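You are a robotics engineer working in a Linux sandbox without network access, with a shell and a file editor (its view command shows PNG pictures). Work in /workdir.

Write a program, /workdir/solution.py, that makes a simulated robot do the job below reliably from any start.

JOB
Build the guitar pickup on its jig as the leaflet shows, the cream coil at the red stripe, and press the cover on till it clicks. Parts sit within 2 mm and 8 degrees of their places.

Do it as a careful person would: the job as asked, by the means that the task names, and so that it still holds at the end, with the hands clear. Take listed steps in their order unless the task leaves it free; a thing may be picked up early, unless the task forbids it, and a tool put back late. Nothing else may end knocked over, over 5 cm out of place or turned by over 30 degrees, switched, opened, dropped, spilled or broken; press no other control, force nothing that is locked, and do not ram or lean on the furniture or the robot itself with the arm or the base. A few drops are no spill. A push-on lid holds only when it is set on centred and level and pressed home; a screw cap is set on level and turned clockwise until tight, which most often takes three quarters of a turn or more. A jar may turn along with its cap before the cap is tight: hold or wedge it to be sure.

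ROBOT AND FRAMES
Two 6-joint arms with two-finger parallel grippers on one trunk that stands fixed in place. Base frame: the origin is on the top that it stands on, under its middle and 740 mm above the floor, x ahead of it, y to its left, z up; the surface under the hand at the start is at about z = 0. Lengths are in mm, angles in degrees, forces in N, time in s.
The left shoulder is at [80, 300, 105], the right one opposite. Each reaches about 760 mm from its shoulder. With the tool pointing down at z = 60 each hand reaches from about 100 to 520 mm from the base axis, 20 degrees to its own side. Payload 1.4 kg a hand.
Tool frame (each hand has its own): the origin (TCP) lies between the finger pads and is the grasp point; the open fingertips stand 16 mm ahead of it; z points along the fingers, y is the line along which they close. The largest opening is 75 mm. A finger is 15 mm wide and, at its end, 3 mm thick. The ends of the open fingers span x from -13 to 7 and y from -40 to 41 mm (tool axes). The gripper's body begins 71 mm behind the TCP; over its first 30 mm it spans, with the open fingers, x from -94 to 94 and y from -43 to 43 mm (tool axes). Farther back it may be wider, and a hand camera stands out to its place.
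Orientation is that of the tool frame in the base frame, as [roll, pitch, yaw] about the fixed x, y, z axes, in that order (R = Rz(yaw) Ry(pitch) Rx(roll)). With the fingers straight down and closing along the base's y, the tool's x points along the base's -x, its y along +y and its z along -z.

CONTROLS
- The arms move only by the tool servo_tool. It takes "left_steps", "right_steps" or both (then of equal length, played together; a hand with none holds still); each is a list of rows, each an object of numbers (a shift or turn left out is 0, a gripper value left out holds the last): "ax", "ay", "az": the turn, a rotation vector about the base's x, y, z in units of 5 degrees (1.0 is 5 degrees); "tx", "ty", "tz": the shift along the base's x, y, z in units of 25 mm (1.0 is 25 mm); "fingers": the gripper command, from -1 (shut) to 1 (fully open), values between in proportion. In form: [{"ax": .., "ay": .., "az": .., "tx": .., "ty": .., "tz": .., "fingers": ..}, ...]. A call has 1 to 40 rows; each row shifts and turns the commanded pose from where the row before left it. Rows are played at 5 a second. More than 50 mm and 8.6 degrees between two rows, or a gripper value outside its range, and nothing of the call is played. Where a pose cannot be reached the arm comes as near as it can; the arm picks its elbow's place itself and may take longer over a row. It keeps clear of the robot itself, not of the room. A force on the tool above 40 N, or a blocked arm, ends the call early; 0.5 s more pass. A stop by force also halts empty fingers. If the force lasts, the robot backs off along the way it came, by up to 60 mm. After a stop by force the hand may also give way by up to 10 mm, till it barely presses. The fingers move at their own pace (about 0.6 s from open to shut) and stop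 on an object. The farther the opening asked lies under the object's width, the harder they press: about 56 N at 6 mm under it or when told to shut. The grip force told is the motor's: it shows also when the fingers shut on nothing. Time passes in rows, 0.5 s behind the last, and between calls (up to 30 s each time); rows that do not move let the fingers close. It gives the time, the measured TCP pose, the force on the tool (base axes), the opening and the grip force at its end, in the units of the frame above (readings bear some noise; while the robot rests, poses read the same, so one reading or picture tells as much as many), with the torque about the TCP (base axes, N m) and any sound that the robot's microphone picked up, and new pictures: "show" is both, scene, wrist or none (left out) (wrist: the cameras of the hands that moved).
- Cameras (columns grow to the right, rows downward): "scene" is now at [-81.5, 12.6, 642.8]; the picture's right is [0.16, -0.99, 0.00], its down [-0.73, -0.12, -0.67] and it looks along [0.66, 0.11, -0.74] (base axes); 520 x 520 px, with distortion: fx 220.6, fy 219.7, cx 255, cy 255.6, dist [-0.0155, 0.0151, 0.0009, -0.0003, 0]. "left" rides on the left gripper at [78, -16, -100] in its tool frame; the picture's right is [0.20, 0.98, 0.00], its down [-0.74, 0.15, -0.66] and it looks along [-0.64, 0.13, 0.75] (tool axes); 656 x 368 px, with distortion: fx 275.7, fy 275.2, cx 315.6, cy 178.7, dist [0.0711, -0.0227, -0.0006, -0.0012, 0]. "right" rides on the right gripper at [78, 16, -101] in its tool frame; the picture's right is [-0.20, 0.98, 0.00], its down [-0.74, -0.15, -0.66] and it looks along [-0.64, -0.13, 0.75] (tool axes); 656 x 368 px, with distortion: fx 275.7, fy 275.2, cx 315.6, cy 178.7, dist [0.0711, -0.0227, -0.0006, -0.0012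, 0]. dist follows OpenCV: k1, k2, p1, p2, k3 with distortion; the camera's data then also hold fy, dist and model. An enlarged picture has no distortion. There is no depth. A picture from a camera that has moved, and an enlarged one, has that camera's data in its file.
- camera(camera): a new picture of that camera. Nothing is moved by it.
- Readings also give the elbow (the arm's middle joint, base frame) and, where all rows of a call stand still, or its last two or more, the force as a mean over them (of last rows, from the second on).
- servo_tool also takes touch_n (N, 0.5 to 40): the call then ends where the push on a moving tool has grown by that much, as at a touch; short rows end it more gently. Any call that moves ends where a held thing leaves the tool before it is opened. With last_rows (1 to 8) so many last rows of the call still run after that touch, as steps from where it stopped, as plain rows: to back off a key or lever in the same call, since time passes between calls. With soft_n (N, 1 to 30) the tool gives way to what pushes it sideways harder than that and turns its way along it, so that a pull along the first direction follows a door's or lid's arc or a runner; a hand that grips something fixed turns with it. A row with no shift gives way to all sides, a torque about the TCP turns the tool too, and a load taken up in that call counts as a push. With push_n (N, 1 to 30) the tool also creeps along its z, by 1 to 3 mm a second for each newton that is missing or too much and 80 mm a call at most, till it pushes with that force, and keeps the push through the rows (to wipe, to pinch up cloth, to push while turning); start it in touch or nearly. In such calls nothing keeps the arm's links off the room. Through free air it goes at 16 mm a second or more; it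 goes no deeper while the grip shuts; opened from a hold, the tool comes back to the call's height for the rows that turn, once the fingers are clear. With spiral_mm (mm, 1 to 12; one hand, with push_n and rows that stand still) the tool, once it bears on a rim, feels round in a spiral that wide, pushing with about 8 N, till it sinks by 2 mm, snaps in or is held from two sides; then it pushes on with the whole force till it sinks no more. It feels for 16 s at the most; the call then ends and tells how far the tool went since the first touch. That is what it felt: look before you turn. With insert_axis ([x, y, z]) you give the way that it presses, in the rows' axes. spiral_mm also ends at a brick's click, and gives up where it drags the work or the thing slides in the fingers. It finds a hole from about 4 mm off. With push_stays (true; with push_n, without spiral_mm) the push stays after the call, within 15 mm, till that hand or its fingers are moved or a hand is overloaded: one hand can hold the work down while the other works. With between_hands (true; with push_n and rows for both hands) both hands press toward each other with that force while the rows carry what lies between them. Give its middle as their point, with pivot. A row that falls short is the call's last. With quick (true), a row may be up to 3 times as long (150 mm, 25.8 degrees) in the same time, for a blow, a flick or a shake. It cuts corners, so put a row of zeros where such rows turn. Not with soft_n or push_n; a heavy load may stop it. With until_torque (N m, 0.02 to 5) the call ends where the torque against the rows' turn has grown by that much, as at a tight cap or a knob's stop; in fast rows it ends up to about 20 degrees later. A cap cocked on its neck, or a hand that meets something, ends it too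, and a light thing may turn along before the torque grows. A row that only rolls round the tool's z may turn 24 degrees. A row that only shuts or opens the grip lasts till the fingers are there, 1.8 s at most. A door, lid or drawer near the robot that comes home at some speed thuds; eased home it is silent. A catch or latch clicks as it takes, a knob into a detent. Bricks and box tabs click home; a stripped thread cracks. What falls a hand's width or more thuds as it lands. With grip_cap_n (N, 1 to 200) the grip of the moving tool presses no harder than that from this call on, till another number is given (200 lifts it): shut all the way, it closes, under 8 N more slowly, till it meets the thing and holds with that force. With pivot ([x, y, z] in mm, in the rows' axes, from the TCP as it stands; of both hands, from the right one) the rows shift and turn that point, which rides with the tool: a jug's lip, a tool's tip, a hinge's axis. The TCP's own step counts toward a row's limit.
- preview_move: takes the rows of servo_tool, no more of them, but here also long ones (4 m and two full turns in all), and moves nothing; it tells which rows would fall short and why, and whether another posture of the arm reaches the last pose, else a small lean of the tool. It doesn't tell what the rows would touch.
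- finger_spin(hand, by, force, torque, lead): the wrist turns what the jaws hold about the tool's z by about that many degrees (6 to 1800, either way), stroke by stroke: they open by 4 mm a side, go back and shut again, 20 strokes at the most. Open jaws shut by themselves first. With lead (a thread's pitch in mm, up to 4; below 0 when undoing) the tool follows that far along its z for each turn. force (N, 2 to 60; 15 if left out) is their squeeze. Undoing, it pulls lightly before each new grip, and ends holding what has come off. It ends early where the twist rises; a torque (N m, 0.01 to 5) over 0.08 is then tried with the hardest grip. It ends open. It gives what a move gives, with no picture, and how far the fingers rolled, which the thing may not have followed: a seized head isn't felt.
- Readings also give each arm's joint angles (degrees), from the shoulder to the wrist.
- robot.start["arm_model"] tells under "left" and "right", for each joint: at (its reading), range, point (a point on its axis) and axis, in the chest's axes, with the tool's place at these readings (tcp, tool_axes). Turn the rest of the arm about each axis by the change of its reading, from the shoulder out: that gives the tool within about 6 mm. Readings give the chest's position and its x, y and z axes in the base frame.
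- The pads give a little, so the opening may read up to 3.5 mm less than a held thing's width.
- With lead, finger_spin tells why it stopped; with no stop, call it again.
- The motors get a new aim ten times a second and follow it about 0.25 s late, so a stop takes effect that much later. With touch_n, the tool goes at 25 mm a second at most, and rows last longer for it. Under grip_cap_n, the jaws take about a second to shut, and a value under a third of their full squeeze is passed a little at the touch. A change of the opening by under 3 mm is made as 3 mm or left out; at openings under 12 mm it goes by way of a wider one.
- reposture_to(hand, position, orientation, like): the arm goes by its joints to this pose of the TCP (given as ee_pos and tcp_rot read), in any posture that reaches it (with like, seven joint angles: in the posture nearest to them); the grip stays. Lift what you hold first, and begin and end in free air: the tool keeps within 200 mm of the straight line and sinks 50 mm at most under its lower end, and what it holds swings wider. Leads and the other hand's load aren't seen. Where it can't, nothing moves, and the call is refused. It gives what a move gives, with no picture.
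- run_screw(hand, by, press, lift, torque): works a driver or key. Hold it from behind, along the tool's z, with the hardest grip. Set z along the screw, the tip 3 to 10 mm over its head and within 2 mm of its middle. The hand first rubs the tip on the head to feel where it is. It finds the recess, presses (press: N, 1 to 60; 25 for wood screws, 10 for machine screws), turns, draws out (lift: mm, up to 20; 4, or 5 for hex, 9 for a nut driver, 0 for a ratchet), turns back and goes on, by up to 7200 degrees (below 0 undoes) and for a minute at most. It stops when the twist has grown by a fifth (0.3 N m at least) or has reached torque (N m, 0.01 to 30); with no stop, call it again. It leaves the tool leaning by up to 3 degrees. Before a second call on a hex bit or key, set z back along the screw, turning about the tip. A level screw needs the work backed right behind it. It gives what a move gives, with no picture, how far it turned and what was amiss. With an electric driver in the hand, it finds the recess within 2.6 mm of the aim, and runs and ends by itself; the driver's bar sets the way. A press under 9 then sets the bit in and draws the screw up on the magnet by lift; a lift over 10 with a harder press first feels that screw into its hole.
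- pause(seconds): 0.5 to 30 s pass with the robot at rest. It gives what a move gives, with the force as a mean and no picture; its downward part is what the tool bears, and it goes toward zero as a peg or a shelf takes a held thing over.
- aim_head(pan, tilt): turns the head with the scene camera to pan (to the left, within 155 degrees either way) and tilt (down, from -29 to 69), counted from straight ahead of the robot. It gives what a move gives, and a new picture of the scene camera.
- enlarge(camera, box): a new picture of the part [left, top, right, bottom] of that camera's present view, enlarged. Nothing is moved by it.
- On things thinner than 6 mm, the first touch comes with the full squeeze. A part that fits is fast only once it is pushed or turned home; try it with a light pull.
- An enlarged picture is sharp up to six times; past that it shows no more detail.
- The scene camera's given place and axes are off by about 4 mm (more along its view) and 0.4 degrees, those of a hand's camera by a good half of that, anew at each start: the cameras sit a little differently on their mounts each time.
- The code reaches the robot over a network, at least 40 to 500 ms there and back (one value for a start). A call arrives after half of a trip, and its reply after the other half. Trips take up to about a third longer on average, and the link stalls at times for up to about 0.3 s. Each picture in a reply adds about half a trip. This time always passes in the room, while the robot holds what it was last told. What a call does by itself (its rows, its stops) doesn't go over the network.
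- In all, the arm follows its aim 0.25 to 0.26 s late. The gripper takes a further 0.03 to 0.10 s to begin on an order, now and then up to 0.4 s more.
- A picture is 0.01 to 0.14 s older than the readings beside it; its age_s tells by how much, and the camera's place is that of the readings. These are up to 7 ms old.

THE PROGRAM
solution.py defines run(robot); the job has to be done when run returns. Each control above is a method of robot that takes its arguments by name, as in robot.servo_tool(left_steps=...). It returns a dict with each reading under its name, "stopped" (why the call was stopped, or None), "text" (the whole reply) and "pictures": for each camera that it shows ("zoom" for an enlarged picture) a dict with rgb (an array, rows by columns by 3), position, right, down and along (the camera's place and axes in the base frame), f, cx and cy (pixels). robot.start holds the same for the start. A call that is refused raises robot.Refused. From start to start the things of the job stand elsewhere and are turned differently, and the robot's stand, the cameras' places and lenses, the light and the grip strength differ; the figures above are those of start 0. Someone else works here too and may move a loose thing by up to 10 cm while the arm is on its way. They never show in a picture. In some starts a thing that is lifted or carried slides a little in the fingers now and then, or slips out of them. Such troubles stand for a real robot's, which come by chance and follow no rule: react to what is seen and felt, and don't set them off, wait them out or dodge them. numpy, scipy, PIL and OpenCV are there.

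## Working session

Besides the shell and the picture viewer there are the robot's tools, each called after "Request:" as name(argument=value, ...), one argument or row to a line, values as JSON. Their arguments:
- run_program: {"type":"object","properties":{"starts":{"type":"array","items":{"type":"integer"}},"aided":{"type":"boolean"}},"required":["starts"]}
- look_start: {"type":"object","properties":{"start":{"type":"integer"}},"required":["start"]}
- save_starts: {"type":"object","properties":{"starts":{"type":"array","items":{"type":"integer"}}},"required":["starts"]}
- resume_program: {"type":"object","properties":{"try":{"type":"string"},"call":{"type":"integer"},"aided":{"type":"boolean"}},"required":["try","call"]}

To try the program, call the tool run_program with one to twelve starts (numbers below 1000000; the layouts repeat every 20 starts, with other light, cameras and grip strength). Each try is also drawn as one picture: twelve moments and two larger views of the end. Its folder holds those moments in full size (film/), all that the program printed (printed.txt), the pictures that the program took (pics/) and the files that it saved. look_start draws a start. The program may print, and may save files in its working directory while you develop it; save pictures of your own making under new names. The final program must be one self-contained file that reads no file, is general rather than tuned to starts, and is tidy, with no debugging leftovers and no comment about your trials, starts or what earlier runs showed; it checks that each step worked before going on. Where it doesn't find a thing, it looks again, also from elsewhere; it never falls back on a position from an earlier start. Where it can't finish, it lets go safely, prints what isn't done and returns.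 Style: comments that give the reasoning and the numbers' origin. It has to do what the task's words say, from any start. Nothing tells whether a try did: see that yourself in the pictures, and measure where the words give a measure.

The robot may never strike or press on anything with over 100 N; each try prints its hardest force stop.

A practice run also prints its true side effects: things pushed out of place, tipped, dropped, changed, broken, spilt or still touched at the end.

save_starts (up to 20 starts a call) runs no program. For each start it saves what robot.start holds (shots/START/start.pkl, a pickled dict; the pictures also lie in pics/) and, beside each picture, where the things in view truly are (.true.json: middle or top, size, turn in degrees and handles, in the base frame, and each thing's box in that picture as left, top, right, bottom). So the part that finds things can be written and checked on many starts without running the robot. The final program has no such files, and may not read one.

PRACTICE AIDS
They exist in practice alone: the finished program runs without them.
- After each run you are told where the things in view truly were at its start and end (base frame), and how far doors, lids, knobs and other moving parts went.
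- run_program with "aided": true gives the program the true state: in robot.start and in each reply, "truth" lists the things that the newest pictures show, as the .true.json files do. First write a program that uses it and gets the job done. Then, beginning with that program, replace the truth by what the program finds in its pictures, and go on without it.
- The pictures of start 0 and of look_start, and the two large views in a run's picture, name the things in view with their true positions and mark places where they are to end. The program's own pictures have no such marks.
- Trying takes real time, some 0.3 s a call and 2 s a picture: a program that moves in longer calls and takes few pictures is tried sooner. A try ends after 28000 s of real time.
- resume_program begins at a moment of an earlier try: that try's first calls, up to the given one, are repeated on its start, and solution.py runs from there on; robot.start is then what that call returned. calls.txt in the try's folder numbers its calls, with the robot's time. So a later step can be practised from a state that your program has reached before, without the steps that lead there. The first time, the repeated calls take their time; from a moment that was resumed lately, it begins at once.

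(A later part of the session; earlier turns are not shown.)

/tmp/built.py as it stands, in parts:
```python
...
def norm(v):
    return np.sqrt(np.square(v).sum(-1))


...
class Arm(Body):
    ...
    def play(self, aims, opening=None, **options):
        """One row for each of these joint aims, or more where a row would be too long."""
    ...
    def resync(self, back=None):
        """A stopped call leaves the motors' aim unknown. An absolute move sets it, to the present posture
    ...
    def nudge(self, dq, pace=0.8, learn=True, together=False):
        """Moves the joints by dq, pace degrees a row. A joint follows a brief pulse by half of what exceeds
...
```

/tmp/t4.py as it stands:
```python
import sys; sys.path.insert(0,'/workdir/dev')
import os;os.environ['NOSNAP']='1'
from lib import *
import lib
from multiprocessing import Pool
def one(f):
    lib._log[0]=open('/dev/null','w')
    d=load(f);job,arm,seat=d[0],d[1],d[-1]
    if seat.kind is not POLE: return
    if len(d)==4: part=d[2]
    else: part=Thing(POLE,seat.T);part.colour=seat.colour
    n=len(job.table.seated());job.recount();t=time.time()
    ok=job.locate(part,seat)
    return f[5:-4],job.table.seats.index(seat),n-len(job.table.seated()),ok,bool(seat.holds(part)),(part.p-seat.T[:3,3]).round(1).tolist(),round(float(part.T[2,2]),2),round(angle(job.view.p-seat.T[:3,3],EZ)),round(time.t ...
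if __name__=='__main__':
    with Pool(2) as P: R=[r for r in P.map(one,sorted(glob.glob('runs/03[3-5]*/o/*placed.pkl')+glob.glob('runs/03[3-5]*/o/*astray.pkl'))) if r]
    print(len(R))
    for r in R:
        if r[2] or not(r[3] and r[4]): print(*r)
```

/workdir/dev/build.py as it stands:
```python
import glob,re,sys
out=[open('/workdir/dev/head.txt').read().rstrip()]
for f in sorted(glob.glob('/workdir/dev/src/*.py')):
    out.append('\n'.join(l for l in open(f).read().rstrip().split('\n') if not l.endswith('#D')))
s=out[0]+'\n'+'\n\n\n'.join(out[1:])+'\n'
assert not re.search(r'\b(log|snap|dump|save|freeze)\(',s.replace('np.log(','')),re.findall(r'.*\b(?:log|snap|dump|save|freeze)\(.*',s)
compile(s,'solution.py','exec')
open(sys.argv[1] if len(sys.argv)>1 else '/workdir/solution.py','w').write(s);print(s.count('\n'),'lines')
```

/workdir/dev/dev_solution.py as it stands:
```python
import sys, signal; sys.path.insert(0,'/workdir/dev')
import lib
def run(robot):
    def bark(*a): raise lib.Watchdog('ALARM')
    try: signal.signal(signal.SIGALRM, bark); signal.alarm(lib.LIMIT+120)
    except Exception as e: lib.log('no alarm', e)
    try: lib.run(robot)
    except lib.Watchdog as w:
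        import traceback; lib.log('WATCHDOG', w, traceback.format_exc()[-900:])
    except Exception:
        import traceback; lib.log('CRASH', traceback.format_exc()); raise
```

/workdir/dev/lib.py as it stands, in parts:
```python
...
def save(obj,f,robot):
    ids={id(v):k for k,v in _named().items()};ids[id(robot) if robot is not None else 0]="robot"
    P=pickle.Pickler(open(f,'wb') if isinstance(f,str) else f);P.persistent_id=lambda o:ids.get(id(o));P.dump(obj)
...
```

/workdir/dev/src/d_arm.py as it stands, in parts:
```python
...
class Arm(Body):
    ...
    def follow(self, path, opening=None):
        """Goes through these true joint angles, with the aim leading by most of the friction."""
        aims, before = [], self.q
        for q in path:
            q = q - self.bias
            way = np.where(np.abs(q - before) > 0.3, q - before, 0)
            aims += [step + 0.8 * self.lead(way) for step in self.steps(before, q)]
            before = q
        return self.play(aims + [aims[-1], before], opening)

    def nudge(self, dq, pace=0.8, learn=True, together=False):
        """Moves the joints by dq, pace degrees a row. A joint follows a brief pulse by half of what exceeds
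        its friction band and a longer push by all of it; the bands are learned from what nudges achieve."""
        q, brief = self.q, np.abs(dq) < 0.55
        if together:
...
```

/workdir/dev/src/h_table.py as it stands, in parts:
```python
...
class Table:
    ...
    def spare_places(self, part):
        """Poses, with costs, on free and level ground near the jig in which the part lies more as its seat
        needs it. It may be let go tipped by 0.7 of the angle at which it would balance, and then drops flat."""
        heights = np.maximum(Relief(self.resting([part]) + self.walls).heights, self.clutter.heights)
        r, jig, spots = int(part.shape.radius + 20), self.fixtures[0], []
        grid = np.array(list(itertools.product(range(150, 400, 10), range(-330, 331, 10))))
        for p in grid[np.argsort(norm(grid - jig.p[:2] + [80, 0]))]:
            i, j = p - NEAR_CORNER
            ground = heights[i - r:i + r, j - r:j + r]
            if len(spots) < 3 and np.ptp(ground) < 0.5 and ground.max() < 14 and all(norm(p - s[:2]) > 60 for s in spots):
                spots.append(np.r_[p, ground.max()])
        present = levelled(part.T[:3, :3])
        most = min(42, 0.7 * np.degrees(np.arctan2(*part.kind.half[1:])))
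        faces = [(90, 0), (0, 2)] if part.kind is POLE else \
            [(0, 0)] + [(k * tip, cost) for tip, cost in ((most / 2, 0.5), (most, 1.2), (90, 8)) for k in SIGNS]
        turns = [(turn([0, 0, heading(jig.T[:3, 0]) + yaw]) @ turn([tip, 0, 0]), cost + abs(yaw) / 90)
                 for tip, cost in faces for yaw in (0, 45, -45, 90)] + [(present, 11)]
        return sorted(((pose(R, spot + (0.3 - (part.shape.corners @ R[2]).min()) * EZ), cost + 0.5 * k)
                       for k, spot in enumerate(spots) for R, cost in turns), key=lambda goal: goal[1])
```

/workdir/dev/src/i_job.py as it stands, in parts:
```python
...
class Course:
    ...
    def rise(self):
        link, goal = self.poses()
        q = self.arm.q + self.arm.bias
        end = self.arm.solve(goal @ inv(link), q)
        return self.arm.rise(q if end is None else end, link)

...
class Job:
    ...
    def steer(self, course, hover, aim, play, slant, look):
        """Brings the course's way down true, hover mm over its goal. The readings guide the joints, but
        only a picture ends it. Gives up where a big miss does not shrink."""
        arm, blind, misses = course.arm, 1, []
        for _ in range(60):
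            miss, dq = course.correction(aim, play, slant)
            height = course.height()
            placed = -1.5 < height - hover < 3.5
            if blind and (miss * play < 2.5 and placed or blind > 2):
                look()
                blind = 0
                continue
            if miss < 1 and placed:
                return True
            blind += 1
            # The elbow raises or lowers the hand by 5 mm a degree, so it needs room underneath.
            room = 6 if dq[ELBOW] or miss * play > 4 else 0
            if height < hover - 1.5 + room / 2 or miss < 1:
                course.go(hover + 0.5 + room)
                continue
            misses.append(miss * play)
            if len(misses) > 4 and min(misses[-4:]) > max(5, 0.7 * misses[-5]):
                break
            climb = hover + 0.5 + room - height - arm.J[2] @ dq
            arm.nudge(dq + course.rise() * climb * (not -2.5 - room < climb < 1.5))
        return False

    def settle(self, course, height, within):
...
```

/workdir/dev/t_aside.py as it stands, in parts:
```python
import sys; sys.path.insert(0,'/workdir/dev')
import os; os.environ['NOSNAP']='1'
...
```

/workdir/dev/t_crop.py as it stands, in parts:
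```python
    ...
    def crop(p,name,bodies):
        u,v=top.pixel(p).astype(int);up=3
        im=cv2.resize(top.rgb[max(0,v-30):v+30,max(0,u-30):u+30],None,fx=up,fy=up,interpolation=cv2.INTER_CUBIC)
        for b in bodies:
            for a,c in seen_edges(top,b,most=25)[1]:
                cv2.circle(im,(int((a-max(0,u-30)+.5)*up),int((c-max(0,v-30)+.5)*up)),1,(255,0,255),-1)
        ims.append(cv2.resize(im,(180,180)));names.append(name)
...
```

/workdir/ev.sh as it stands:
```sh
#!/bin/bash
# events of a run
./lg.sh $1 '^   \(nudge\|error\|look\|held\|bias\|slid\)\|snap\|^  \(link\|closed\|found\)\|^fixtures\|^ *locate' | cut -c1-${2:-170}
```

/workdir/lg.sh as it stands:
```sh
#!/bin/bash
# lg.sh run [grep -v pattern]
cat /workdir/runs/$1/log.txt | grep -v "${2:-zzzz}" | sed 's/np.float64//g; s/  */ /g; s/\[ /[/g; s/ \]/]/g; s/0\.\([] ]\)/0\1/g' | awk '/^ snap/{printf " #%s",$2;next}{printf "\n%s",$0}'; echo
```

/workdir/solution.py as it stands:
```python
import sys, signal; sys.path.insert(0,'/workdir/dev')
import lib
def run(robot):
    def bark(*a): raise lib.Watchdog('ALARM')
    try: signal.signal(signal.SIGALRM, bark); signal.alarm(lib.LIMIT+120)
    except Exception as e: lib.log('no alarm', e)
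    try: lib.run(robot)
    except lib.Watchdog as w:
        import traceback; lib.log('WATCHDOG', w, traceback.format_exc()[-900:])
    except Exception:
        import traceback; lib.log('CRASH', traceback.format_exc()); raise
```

```bash
cd /workdir; cat dev/src/f_plan.py; grep -ah "ASTRAY" runs/03[2-7]*/log.txt | cut -c1-160
```

```text
# ---------------------------------------------------------------- choosing a grip

def finger_points(side):
    """Points round one finger, closer together toward its tip."""
    out = []
    for back in (0, 2, 4.5, 7, 10, 14, 19, 24, 30, 36, 43, 50, 58, 67, 77, 87):
        width, thick = 11 + 0.92 * back, np.interp(back, (0, 27.3, 36.5, 87), (3.2, 8.15, 11.7, 28))
        for x in FINGER_EDGE - np.linspace(0, width, int(width / (2.2 + back / 12)) + 2):
            out += [(x, side * y, TIP - back) for y in (0.4, thick)]
    return np.array(out)


FINGER_POINTS = [finger_points(side) for side in SIGNS]
# The gripper's body as the manual gives it, the wrist behind it, and the camera's box on either side.
BULK = np.array([(x, y, -71.0) for x in np.linspace(-94, 8, 9) for y in np.linspace(-48, 48, 9)]
                + [(x, y, z) for x in (-94, -44, 8) for y in (-48, 0, 48) for z in (-101, -160, -240)]
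                + [(x, y, z) for x in (62, 78, 94) for y in np.linspace(-30, 30, 6) for z in (-85, -115)])
TIPS = at(z=TIP)
SIGHT = np.array([-78, 0, 100 + TIP])   # from the camera to the fingertips


def hand_points(opening):
    """Points on the hand, and how much room each needs beyond the fingertips' own: errors of 1.5 degrees
    grow with the distance from the tips, and the bulk's points lie far apart."""
    X = np.concatenate([P + side * opening / 2 * EY for side, P in zip(SIGNS, FINGER_POINTS)] + [BULK])
    need = 0.026 * norm(X * [1, 0, 1] - TIP * EZ)
    need[-len(BULK):] += 4
    return X, need


def clearance(X, bodies):
    """Distance of points from the table and the bodies."""
    return np.min([X[:, 2]] + [body.gap(X) for body in bodies], axis=0)


def pose_cost(arm, T, opening, bodies, lenience=0.0):
    """What it costs to come down to this pose of the tool, or None where that can't be done."""
    X, need = hand_points(opening)
    need -= lenience
    if (clearance(carry(T, X), bodies) - need).min() < 0:
        return None
    q = arm.posture(T)
    if q is None or q[ELBOW] < 14 or (own := arm.room(q)) < -5 * lenience:
        return None
    # The way in is checked from 1.5 mm up, so that the surface under the tips doesn't count as tight.
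    v = arm.rise(q, TIPS)
    room = min((clearance(carry(arm.chain(q + h * v)[0], X), bodies) - need).min() for h in (1.5, 8, 18))
    if room < 0.5:
        return None
    to_limits = np.minimum(q - arm.limits[:, 0], arm.limits[:, 1] - q)
    # A stretched arm has the most friction, and the wrist has to follow the shoulder near the base.
    return (2 * max(0, 1.9 - room) + 0.4 * max(0, 15 - own) + 0.25 * np.maximum(0, 12 - to_limits).sum()
            + 0.05 * max(0, 50 - q[ELBOW]) + 0.004 * abs(q[ROLL]))


class Grip:
    """A way to take a part: the tool's pose on it (link), its width there, and the opening on the way."""

    def __init__(self, link, width, opening, depth, cost):
        self.link, self.width, self.opening, self.cost = link, width, opening, cost
        self.slack = float(np.clip(depth / 4, 0.8, 1.5))   # by how much the depth may be missed
        self.arm, self.lenience, self.total = None, 0.0, np.inf   # total is the cost of taking and placing

    def settled(self, part, link):
        """The part's pose in the tool, once the closing pads have centred it and turned it to lie flat."""
        R, middle = link[:3, :3], carry(link, part.kind.middle)
        if part.kind is POLE and self.width < 10:
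            R = turn(np.degrees(cross(R[:, 2], unit(R[:, 2] * [1, 0, 1])))) @ R
        elif self.width < 60:   # a coil's round ends leave it as it is
            R = turn(np.degrees(cross(R @ self.link[:3, 1], EY))) @ R
        return pose(R, middle * [1, 0, 1] - R @ part.kind.middle)


LEANS = (0, 8, -8, 16, -16, 24, -24, 30, -30, 35, -35, 40)


def grips_of(part):
    """The ways to take the part as it lies, the handiest first."""
    kind, out = part.kind, []
    R = part.T[:3, :3]
    frames = [R]
    if kind in (MAGNET, SPACER) and not lies_flat(R) and abs(R[2, 0]) < 0.1:
        frames.insert(0, levelled(R))   # the closing pads right a bar that has rolled
    if kind is POLE:
        across = unit(cross(R[:, 2], EZ)) if abs(R[2, 2]) < 0.999 else EY
        R = np.c_[cross(across, R[:, 2]), across, R[:, 2]]
        frames = [R @ turn(yaw * EZ) for yaw in range(0, 180, 15)] if abs(R[2, 2]) > 0.7 else [R]
    middle = carry(part.T, kind.middle)
    for R, (axis, axis_cost), side in itertools.product(frames, kind.grips, SIGNS):
        top = int(np.abs(R[2]).argmax())
        if axis == top or abs(R[2, axis]) > 0.55:
            continue
        up, y = R[:, top] * np.sign(R[2, top]), side * R[:, axis]
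        x = cross(y, -up)
        width, height, length = 2 * kind.half[[axis, top, 3 - axis - top]]
        depths = [d for d in kind.depths if d < height + 5 * (kind is BASEPLATE)]
        if kind is BOBBIN and (axis, top) == (0, 1):   # round ends squirt out of pads that end above their middle
            depths = depths[:1]
        # Along a part that is short the tips may stand off its middle a little, along a long one more.
        shifts = (0, 3, -3) if length < 17.5 else (0, 3, -3, 6, -6, 9, -9) if length < 30 else (0, 10, -10)
        best = -2 if length < 5 else 0   # a standing pole shows best from near the fingers' straight edge
        for lean, (k, depth), shift, spare in itertools.product(LEANS, enumerate(depths), shifts, (3.5, 2)):
            tool = np.c_[x, y, -up] @ turn([0, -lean, 0])
            # With a lean, one corner of the tip is the lowest: that goes to the depth, nearer the middle.
            corner = FINGER_EDGE * np.clip(lean / 16, -1, 1)
            if length > 17.5 and abs(shift + 0.5 * corner) + 0.45 * abs(corner) > length / 2:
                continue   # the pads would hardly reach the part's end
            low = middle + up * (height / 2 - depth) + x * (shift + 0.5 * corner + best * (not shift))
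            p = low - tool @ [corner, 0, TIP] + up * (FINGER_EDGE - abs(corner)) * abs(np.sin(np.radians(lean)))
            cost = axis_cost + abs(lean) / 16 + (lean / 35) ** 2 + 0.7 * k + abs(shift) / 3 + (3.5 - spare) / 2
            out.append(Grip(inv(part.T) @ pose(tool, p), width, min(OPEN, width + 2 * spare), depth, cost))
    return sorted(out, key=lambda grip: grip.cost)


def rakes_of(part):
    """Grips that stand off the part's middle or askew to it, for places that a hand can't be centred on:
    one finger sweeps the part to the other."""
    out = []
    for grip, aside, twist in itertools.product(grips_of(part), (0, 14, -14, 28, -28), (0, 20, -20)):
        tips = part.T @ grip.link @ TIPS
        opening = grip.opening + 2 * abs(aside) + 0.68 * part.shape.radius * bool(twist)   # 2 sin 20 degrees
        if (aside or twist) and opening <= OPEN and grip.opening > grip.width + 5 and tips[2, 2] < -0.95:
            link = inv(part.T) @ nudged(tips, np.r_[aside * tips[:3, 1], twist * EZ]) @ inv(TIPS)
            out.append(Grip(link, grip.width, opening, 0, grip.cost + 6 + abs(aside) / 14 + abs(twist) / 15))
    return out


def sweeps_clear(part, grip, bodies):
    """Whether the closing fingers, and the part that they push before them, meet nothing."""
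    T, skin = part.T @ grip.link, part.skin() + 0.5 * EZ
    way = ((T[:3, 3] - part.p) @ T[:3, 1]) * T[:3, 1]
    X = [skin + k * way for k in (0.3, 0.6, 1)]
    X += [carry(T, hand_points(opening)[0]) for opening in np.arange(grip.width, grip.opening, 6)]
    return clearance(np.vstack(X), bodies).min() > -1


def best_place(arm, kind, link, width, goals, bodies, lenience=0.0):
    """(cost, goal, the goal's like pose) of the best way to set down a part that the tool holds at link."""
    best = None
    for goal, extra in goals:
        if best and best[0] <= extra + 0.3:
            break
        for alike in kind.alike:
            T = goal @ alike @ link
            cost = pose_cost(arm, T, width + 3, bodies, lenience) if T[2, 2] < -0.45 else None
            if cost is not None:
                # A camera that looks along the table can't tell how far off things are.
                cost += extra + angle(T[:3, 2], -EZ) / 30 + 6 * soft(angle(T[:3, :3] @ SIGHT, -EZ), 65, 80)
                if best is None or cost < best[0]:
                    best = cost, goal, alike
    return best


def repeats(T, poses):
    """How many of the poses are much like T."""
    return sum(norm(d[:3]) < 8 and norm(d[3:]) < 20 for d in (offset(T, other) for other in poses))


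def plan(arms, part, goals, bodies, failed, lenience=0.0, dearest=np.inf):
    """The best grip with which some arm takes the part and sets it down at one of the goals, or None.

    goals are (pose, cost), the cheapest first. Grips like the failed poses of the tool cost more.
    With lenience, the hand may come so many mm closer to things than is safe, and may rake."""
    best, least, good = None, np.inf, 0
    others = [body for body in bodies if body is not part]
    arms = [arm for arm in arms if norm((part.p - arm.points[BASE])[:2]) < 620]
    rakes = rakes_of(part) if lenience else []
    for grip in sorted(grips_of(part) + rakes, key=lambda grip: grip.cost):
        if grip.cost > min(least, dearest) or good >= 10:
            break
        if not any((goal @ alike @ grip.link)[2, 2] < -0.45 for goal, _ in goals for alike in part.kind.alike[:4]):
            continue
        T = part.T @ grip.link
        again = repeats(T, failed)
        for arm in arms:
            cost = pose_cost(arm, T, grip.opening, others + [part], lenience)
            if cost is None or (cost := cost + grip.cost + 2 * again ** 2) >= least:
                continue
            if grip in rakes and not sweeps_clear(part, grip, others):
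                continue
            if part.kind is POLE and not lies_flat(part.T):   # a leaning pole falls at the lightest touch
                cost += 3 * (pose_cost(arm, T, grip.opening, others + [part], -2) is None)
            place = best_place(arm, part.kind, grip.link, grip.width, goals, others, lenience)
            if place:
                good += not again
                if cost + place[0] < least:
                    best, least = grip, cost + place[0]
                    grip.arm, grip.lenience, grip.total = arm, lenience, least
    return best
ASTRAY [-31.56 -59.79 143.69  62.01  89.42 -48.26] [ -0.31 -23.78  -2.98  -0.15  -0.23   0.07] 15.896468103813902
ASTRAY [-5.51 39.39 77.29 70.83 92.14 60.82] [ 0.79 -2.62  0.64  8.46 -1.44 -2.24] 183.8736603280346
ASTRAY [ 57.25  37.52  86.84  38.68 138.64 102.74] [-1.28 -2.48 -2.56 -3.31  8.88  0.74] 84.28617321021525
ASTRAY [ 38.26  47.89  58.87  60.41 110.61  96.93] [-1.2  -2.75 -0.48  1.25  5.26 -1.03] 155.3665775134848
ASTRAY [ 47.4   48.4   59.26  78.72 113.6  106.28] [-2.02 -0.96 -0.98  2.98  8.25  0.14] 121.73815092997722
ASTRAY [-73.61 -10.38 122.36  64.55 103.19 117.08] [-2.31 -1.12  1.07 -0.7  -1.03 -9.66] 99.63512812447274
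ASTRAY [-72.45 -20.44 119.46  67.48 103.48 117.07] [ 13.03 -16.16  25.3  -24.48  -1.08 -24.06] 106.89461116277721
ASTRAY [33.84 18.15 67.97 86.7  90.67  1.33] [107.75  15.66  -6.4  -37.72  -1.58 -10.03] 55.359378548896274
ASTRAY [33.83 17.22 69.24 86.97 91.06  2.22] [107.74  14.73  -5.12 -37.45  -1.2   -9.14] 55.429249543020234
ASTRAY [33.84 17.28 69.23 86.82 91.02  1.83] [107.75  14.79  -5.13 -37.6   -1.24  -9.53] 55.46198077612257
ASTRAY [33.87 17.07 69.46 86.71 91.22  1.86] [107.78  14.58  -4.91 -37.71  -1.03  -9.5 ] 55.70296643338301
ASTRAY [33.84 16.96 69.31 86.87 91.25  2.03] [107.76  14.47  -5.05 -37.55  -1.01  -9.33] 55.513519575009184
ASTRAY [33.85 16.86 69.69 86.88 91.14  2.04] [107.77  14.37  -4.67 -37.54  -1.12  -9.31] 55.4952851485464
ASTRAY [33.86 17.25 69.04 86.96 91.15  2.05] [107.77  14.75  -5.33 -37.46  -1.11  -9.31] 55.34844156602418
ASTRAY [33.83 16.84 69.56 86.73 90.95  2.02] [107.75  14.35  -4.8  -37.69  -1.31  -9.34] 55.75225233452167
ASTRAY [33.84 17.46 68.9  86.89 91.16  2.12] [107.75  14.97  -5.47 -37.53  -1.1   -9.23] 55.5361133542537
ASTRAY [33.84 16.65 69.87 86.81 91.14  2.03] [107.75  14.16  -4.49 -37.6   -1.11  -9.33] 55.608525403045405
ASTRAY [33.87 17.04 69.37 86.73 91.15  2.06] [107.79  14.55  -4.99 -37.69  -1.1   -9.3 ] 55.79615864588152
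ASTRAY [33.87 16.85 69.58 87.11 91.13  1.96] [107.79  14.36  -4.78 -37.31  -1.13  -9.39] 55.01103074007926
ASTRAY [33.87 17.01 69.47 86.75 91.02  1.86] [107.78  14.51  -4.89 -37.66  -1.23  -9.5 ] 55.60257715698714
ASTRAY [33.89 16.99 69.61 86.95 91.35  2.18] [107.8   14.5   -4.76 -37.47  -0.91  -9.18] 55.465330069425534
ASTRAY [33.88 17.31 69.22 86.81 91.13  1.97] [107.8   14.82  -5.15 -37.61  -1.12  -9.39] 55.57864351166907
ASTRAY [33.9  16.85 69.53 86.76 91.14  1.99] [107.81  14.36  -4.84 -37.66  -1.11  -9.37] 55.68627639126288
ASTRAY [33.92 17.3  68.92 87.02 91.23  1.91] [107.84  14.81  -5.45 -37.4   -1.02  -9.45] 55.146735202774465
ASTRAY [33.88 16.96 69.41 86.76 91.12  1.77] [107.79  14.46  -4.95 -37.65  -1.14  -9.59] 55.53340582980451
ASTRAY [33.95 16.74 69.75 86.65 91.16  2.14] [107.87  14.24  -4.62 -37.76  -1.09  -9.22] 55.983986672420144
ASTRAY [33.92 17.05 69.39 86.8  91.17  2.21] [107.84  14.56  -4.98 -37.61  -1.09  -9.15] 55.75299072270454
ASTRAY [33.92 16.92 69.52 86.9  91.15  2.11] [107.84  14.43  -4.84 -37.52  -1.1   -9.25] 55.50108961489195
ASTRAY [33.99 16.52 70.15 86.56 91.14  1.98] [107.9   14.03  -4.21 -37.86  -1.12  -9.38] 56.05807670722217
ASTRAY [33.94 16.74 69.72 86.77 91.14  2.03] [107.86  14.25  -4.64 -37.64  -1.11  -9.33] 55.68965086732314
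ASTRAY [33.92 16.83 69.65 86.66 91.17  2.21] [107.84  14.34  -4.71 -37.76  -1.09  -9.15] 56.01861705425932
ASTRAY [34.03 17.25 69.05 86.85 91.37  2.21] [107.94  14.75  -5.31 -37.57  -0.88  -9.14] 55.68018413314843
ASTRAY [33.96 17.24 69.24 86.86 91.14  2.05] [107.88  14.75  -5.12 -37.56  -1.11  -9.31] 55.53963185378237
ASTRAY [25.56  3.29 86.96 87.36 87.97 -9.84] [97.63  7.91 -6.69 -5.76  0.77  1.69] 50.273334722169594
ASTRAY [27.02  4.81 85.26 87.35 87.85 -9.49] [99.08  9.42 -8.39 -5.76  0.66  2.04] 50.74518834965549
ASTRAY [27.52  4.29 86.58 87.35 87.88 -9.69] [99.58  8.91 -7.06 -5.76  0.68  1.84] 50.37741733558062
ASTRAY [28.64  4.78 85.85 87.38 87.94 -9.77] [100.7    9.39  -7.79  -5.74   0.75   1.76] 50.57650531218057
ASTRAY [28.6   4.95 85.47 87.3  87.89 -9.81] [100.66   9.56  -8.17  -5.81   0.69   1.72] 50.81850244941117
ASTRAY [ 28.4    5.    85.5   87.23  87.88 -10.11] [100.46   9.61  -8.14  -5.89   0.68   1.42] 50.9954367328684
ASTRAY [28.68  4.78 85.74 87.31 87.9  -9.92] [100.75   9.39  -7.9   -5.81   0.71   1.61] 50.75568851270076
ASTRAY [28.33  4.49 85.96 87.18 87.86 -9.98] [100.39   9.1   -7.68  -5.93   0.67   1.55] 50.90349610943903
ASTRAY [ 28.13   5.28  85.22  87.34  87.89 -10.08] [100.19   9.89  -8.42  -5.78   0.7    1.45] 50.88597363184266
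ASTRAY [ 28.46   5.01  85.61  87.42  87.92 -10.25] [100.52   9.62  -8.03  -5.7    0.73   1.28] 50.67982041482264
ASTRAY [ 28.11   4.1   86.54  87.2   87.88 -10.39] [100.18   8.71  -7.1   -5.92   0.69   1.14] 50.78250696869482
ASTRAY [ 28.2    5.09  85.22  87.23  87.83 -10.3 ] [100.27   9.7   -8.42  -5.88   0.64   1.23] 51.101559652775165
ASTRAY [ 28.6    3.58  87.09  87.39  87.82 -10.31] [100.66   8.19  -6.56  -5.73   0.63   1.22] 50.27246551379028
ASTRAY [ 28.34   3.75  86.98  87.52  87.86 -10.37] [100.41   8.36  -6.66  -5.59   0.66   1.16] 50.104179833612946
ASTRAY [ 28.34   3.57  87.26  87.42  87.85 -10.47] [100.4    8.18  -6.38  -5.69   0.66   1.06] 50.192364635447476
ASTRAY [ 28.15   4.86  85.46  87.33  87.84 -10.45] [100.22   9.47  -8.19  -5.79   0.65   1.08] 50.913794966749904
ASTRAY [ 28.03   5.23  85.15  87.27  87.84 -10.48] [100.09   9.84  -8.49  -5.84   0.65   1.05] 51.10171585614262
ASTRAY [ 28.47   4.85  85.77  87.22  87.88 -10.44] [100.54   9.47  -7.87  -5.9    0.69   1.1 ] 51.003815466049986
ASTRAY [ 28.37   3.16  87.39  87.3   87.88 -10.54] [100.44   7.77  -6.26  -5.81   0.68   1.  ] 50.35548934512788
ASTRAY [ 28.47   4.43  86.03  87.27  87.88 -10.14] [100.53   9.04  -7.61  -5.84   0.68   1.39] 50.77066912915018
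ASTRAY [ 29.04   3.78  87.17  87.39  87.88 -10.17] [101.1    8.39  -6.47  -5.72   0.69   1.36] 50.2070036454317
ASTRAY [ 28.41   3.79  86.94  87.54  87.85 -10.6 ] [100.47   8.4   -6.71  -5.58   0.66   0.93] 50.154298684748255
ASTRAY [ 28.4    3.45  87.26  87.44  87.84 -10.41] [100.47   8.06  -6.38  -5.67   0.64   1.13] 50.143257187677094
ASTRAY [ 28.54   3.94  86.75  87.57  87.85 -10.47] [100.6    8.56  -6.9   -5.55   0.66   1.06] 50.13883140384037
ASTRAY [ 28.35   5.03  85.39  87.54  87.8  -10.36] [100.41   9.64  -8.25  -5.57   0.61   1.17] 50.560669369580225
ASTRAY [ 28.71   3.87  86.9   87.48  87.86 -10.2 ] [100.78   8.48  -6.74  -5.63   0.67   1.33] 50.16522629849578
ASTRAY [ 28.36   4.76  85.52  87.55  87.89 -10.25] [100.42   9.37  -8.12  -5.56   0.69   1.28] 50.4802052627728
ASTRAY [ 28.3    4.94  85.53  87.48  87.81 -10.31] [100.37   9.56  -8.12  -5.63   0.61   1.22] 50.60449086764365
ASTRAY [ 28.34   5.38  85.16  87.31  87.8  -10.07] [100.4    9.99  -8.49  -5.8    0.6    1.46] 50.93740678969574
ASTRAY [ 28.21   5.42  84.97  87.34  87.87 -10.19] [100.28  10.03  -8.67  -5.77   0.68   1.34] 50.96815105817683
ASTRAY [ 28.29   5.47  85.04  87.44  87.81 -10.32] [100.35  10.08  -8.6   -5.67   0.61   1.21] 50.80834518974763
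ASTRAY [ 28.34   3.29  87.1   87.56  87.9  -10.47] [100.41   7.9   -6.55  -5.56   0.7    1.06] 50.036201681074346
ASTRAY [ 28.65   3.78  87.15  87.44  87.78 -10.26] [100.72   8.39  -6.5   -5.68   0.59   1.27] 50.16555112066631
ASTRAY [ 28.26   5.31  85.17  87.27  87.78 -10.15] [100.32   9.92  -8.47  -5.84   0.58   1.38] 51.019525897309364
ASTRAY [ 28.25   5.53  85.12  87.3   87.81 -10.26] [100.32  10.14  -8.52  -5.81   0.61   1.28] 51.00187678469851
ASTRAY [ 28.12   5.31  85.05  87.19  87.83 -10.28] [100.19   9.92  -8.59  -5.93   0.64   1.25] 51.227184823136554
ASTRAY [ 28.51   4.98  85.37  87.09  87.82 -10.2 ] [100.57   9.59  -8.28  -6.02   0.63   1.33] 51.281545117668344
ASTRAY [ 28.47   4.71  86.19  87.14  87.83 -10.14] [100.53   9.32  -7.45  -5.97   0.64   1.39] 50.93005411373622
ASTRAY [ 28.16   5.15  85.21  87.4   87.77 -10.35] [100.23   9.76  -8.44  -5.71   0.57   1.19] 50.83161168594769
ASTRAY [ 73.31 -40.69 156.51  16.04 106.23  16.4 ] [ 0.2  -5.44 -0.27  0.24  0.15  0.  ] 6.098544435139374
ASTRAY [-74.89  -6.43 101.5   79.14  89.77  -1.19] [ 0.08 -5.06  0.42 -0.32 -0.62  1.71] 52.553375613071694
ASTRAY [ 76.71  12.06 139.31  35.09 154.69 -89.31] [ 0.74 -0.31 -0.59  0.52  5.74 -0.48] 2.7797907334475553
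```

```bash
cd /workdir; cat > /tmp/e.py <<'E'
import sys; sys.path.insert(0,'/workdir/dev'); from ed import *
sub('h_table','''        for p in grid[np.argsort(norm(grid - jig.p[:2] + [80, 0]))]:
''','''        grid = grid[norm(grid - MAST) > 200]   # nearer to the mast, the robot holds a leaning hand back
        for p in grid[np.argsort(norm(grid - jig.p[:2] + [80, 0]))]:
''')
sub('d_arm','''        return self.play(aims + [aims[-1], before], opening)
''','''        self.play(aims + [aims[-1], before], opening)
        log('   follow', self.q - self.aim)  #D
        if np.abs(self.q - self.aim).max() > 3.5:   # where the robot has held the arm back, it has shifted the aim
            log('RESYNC')  #D
            self.resync()
''')
sub('i_job','''            arm.nudge(dq + course.rise() * climb * (not -2.5 - room < climb < 1.5))
        return False''','''            arm.nudge(dq + course.rise() * climb * (not -2.5 - room < climb < 1.5))
        arm.resync()
        return False''')
E
python3 /tmp/e.py; grep -n "\.follow(" dev/src/*; sed -i 's/nudge\\|error/nudge\\|follow\\|error/' ev.sh; ls runs/037_start36/film | tail -5; python3 - <<'E'
from PIL import Image
import glob
ims=[]
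for s in (36,20):
    im=Image.open('/workdir/runs/037_start%d/film.png'%s);print(im.size)
    w,h=im.size
    ims.append(im.crop((0,int(h*0.6),w,h)).resize((int(w*0.8),int(h*0.4*0.8))))
out=Image.new('RGB',(ims[0].width,sum(i.height for i in ims)))
y=0
for i in ims: out.paste(i,(0,y));y+=i.height
out.save('/tmp/a.png')
E
```

```text
dev/src/i_job.py:324:        arm.follow([a, *max(ways, key=lambda way: way[0])[1], b, *then], opening)
07_732s.png
08_859s.png
09_960s.png
10_1194s.png
11_1366s.png
(1280, 1000)
(1280, 1000)
```

View /tmp/a.png

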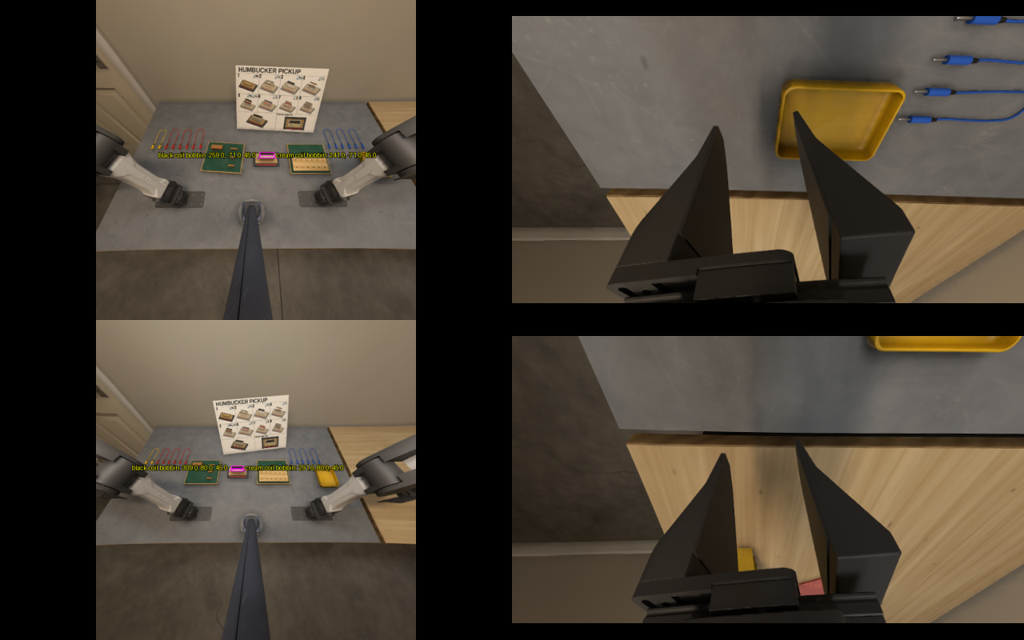

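```bash
cd /workdir; cat > endpic.py <<'E'
import sys,glob
from PIL import Image
ims=[]
for r in sys.argv[1:]:
    f=sorted(glob.glob('/workdir/runs/%s/pics/*.png'%r))[-1]
    im=Image.open(f).convert('RGB');im.thumbnail((420,300));ims.append(im)
    last=sorted(glob.glob('/workdir/runs/%s/film/*.png'%r))[-1];im=Image.open(last).convert('RGB');print(r,f[-20:],im.size)
    w,h=im.size;ims.append(im.crop((int(w*.35),int(h*.38),int(w*.65),int(h*.58))).resize((420,280),Image.LANCZOS))
n=len(ims)//2;out=Image.new('RGB',(420*min(n,3),600*((n+2)//3)))
for k in range(n):
    out.paste(ims[2*k],(420*(k%3),600*(k//3)));out.paste(ims[2*k+1],(420*(k%3),600*(k//3)+300))
out.save('/tmp/a.png')
E
python3 endpic.py 037_start36 037_start20; grep -a "HEARD" runs/037_start36/log.txt runs/037_start20/log.txt | cut -c1-150
```

```text
037_start36 36/pics/838_zoom.png (640, 400)
037_start20 20/pics/689_zoom.png (640, 400)
runs/037_start36/log.txt:HEARD heard: snap
runs/037_start20/log.txt:HEARD heard: snap
```

View /tmp/a.png

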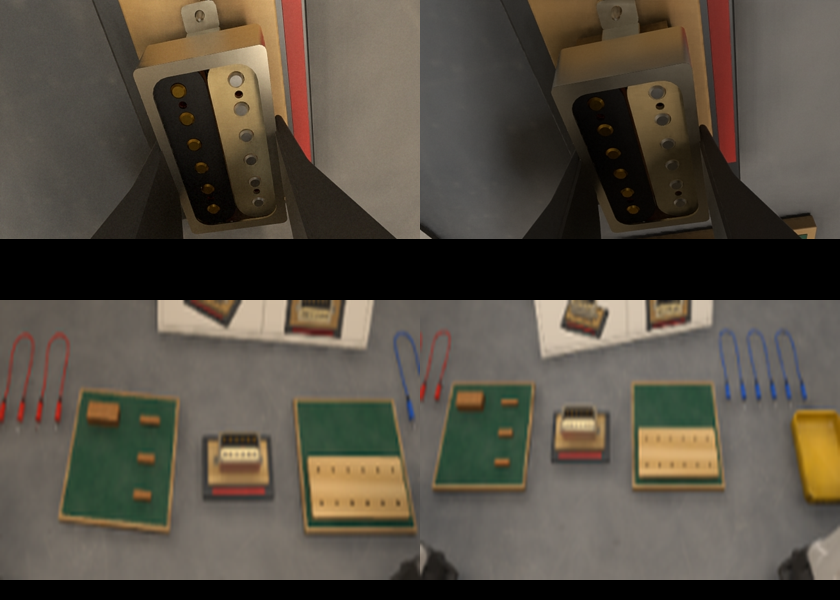

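```bash
cd /workdir; cd dev; python3 build.py /tmp/built.py; cd ..; timeout 250 python3 /tmp/t4.py 2>&1 | tail -12; cp dev/dev_solution.py solution.py; cp -r dev/src /tmp/src_backup_0230
```

```text
2496 lines
034_start6/o/221_placed 12 0 False True [0.0, 0.0, 0.0] 1.0 22 0.1
034_start6/o/225_astray 12 0 False True [0.0, 0.0, 0.0] 1.0 29 0.1
034_start9/o/212_placed 14 0 True False [-5.5, 1.9, 10.6] -0.0 29 0.6
035_start11/o/196_placed 11 0 True False [-0.3, -4.3, 17.0] 1.0 23 0.5
035_start11/o/210_placed 12 1 True True [0.0, 0.0, 0.0] 1.0 32 0.1
035_start11/o/238_placed 14 1 True True [0.0, 0.0, 0.0] 1.0 31 0.1
035_start11/o/290_placed 15 1 True True [0.0, 0.0, 0.0] 1.0 14 0.1
035_start11/o/294_astray 15 1 True True [0.0, 0.0, 0.0] 1.0 30 0.1
035_start11/o/327_placed 16 1 True True [0.0, 0.0, 0.0] 1.0 12 0.1
035_start11/o/331_astray 16 1 True True [0.0, 0.0, 0.0] 1.0 29 0.1
035_start13/o/222_placed 13 0 True False [4.9, -4.9, 10.3] -0.0 30 0.8
035_start14/o/296_astray 11 0 False True [0.0, 0.0, 0.0] 1.0 29 0.1
```

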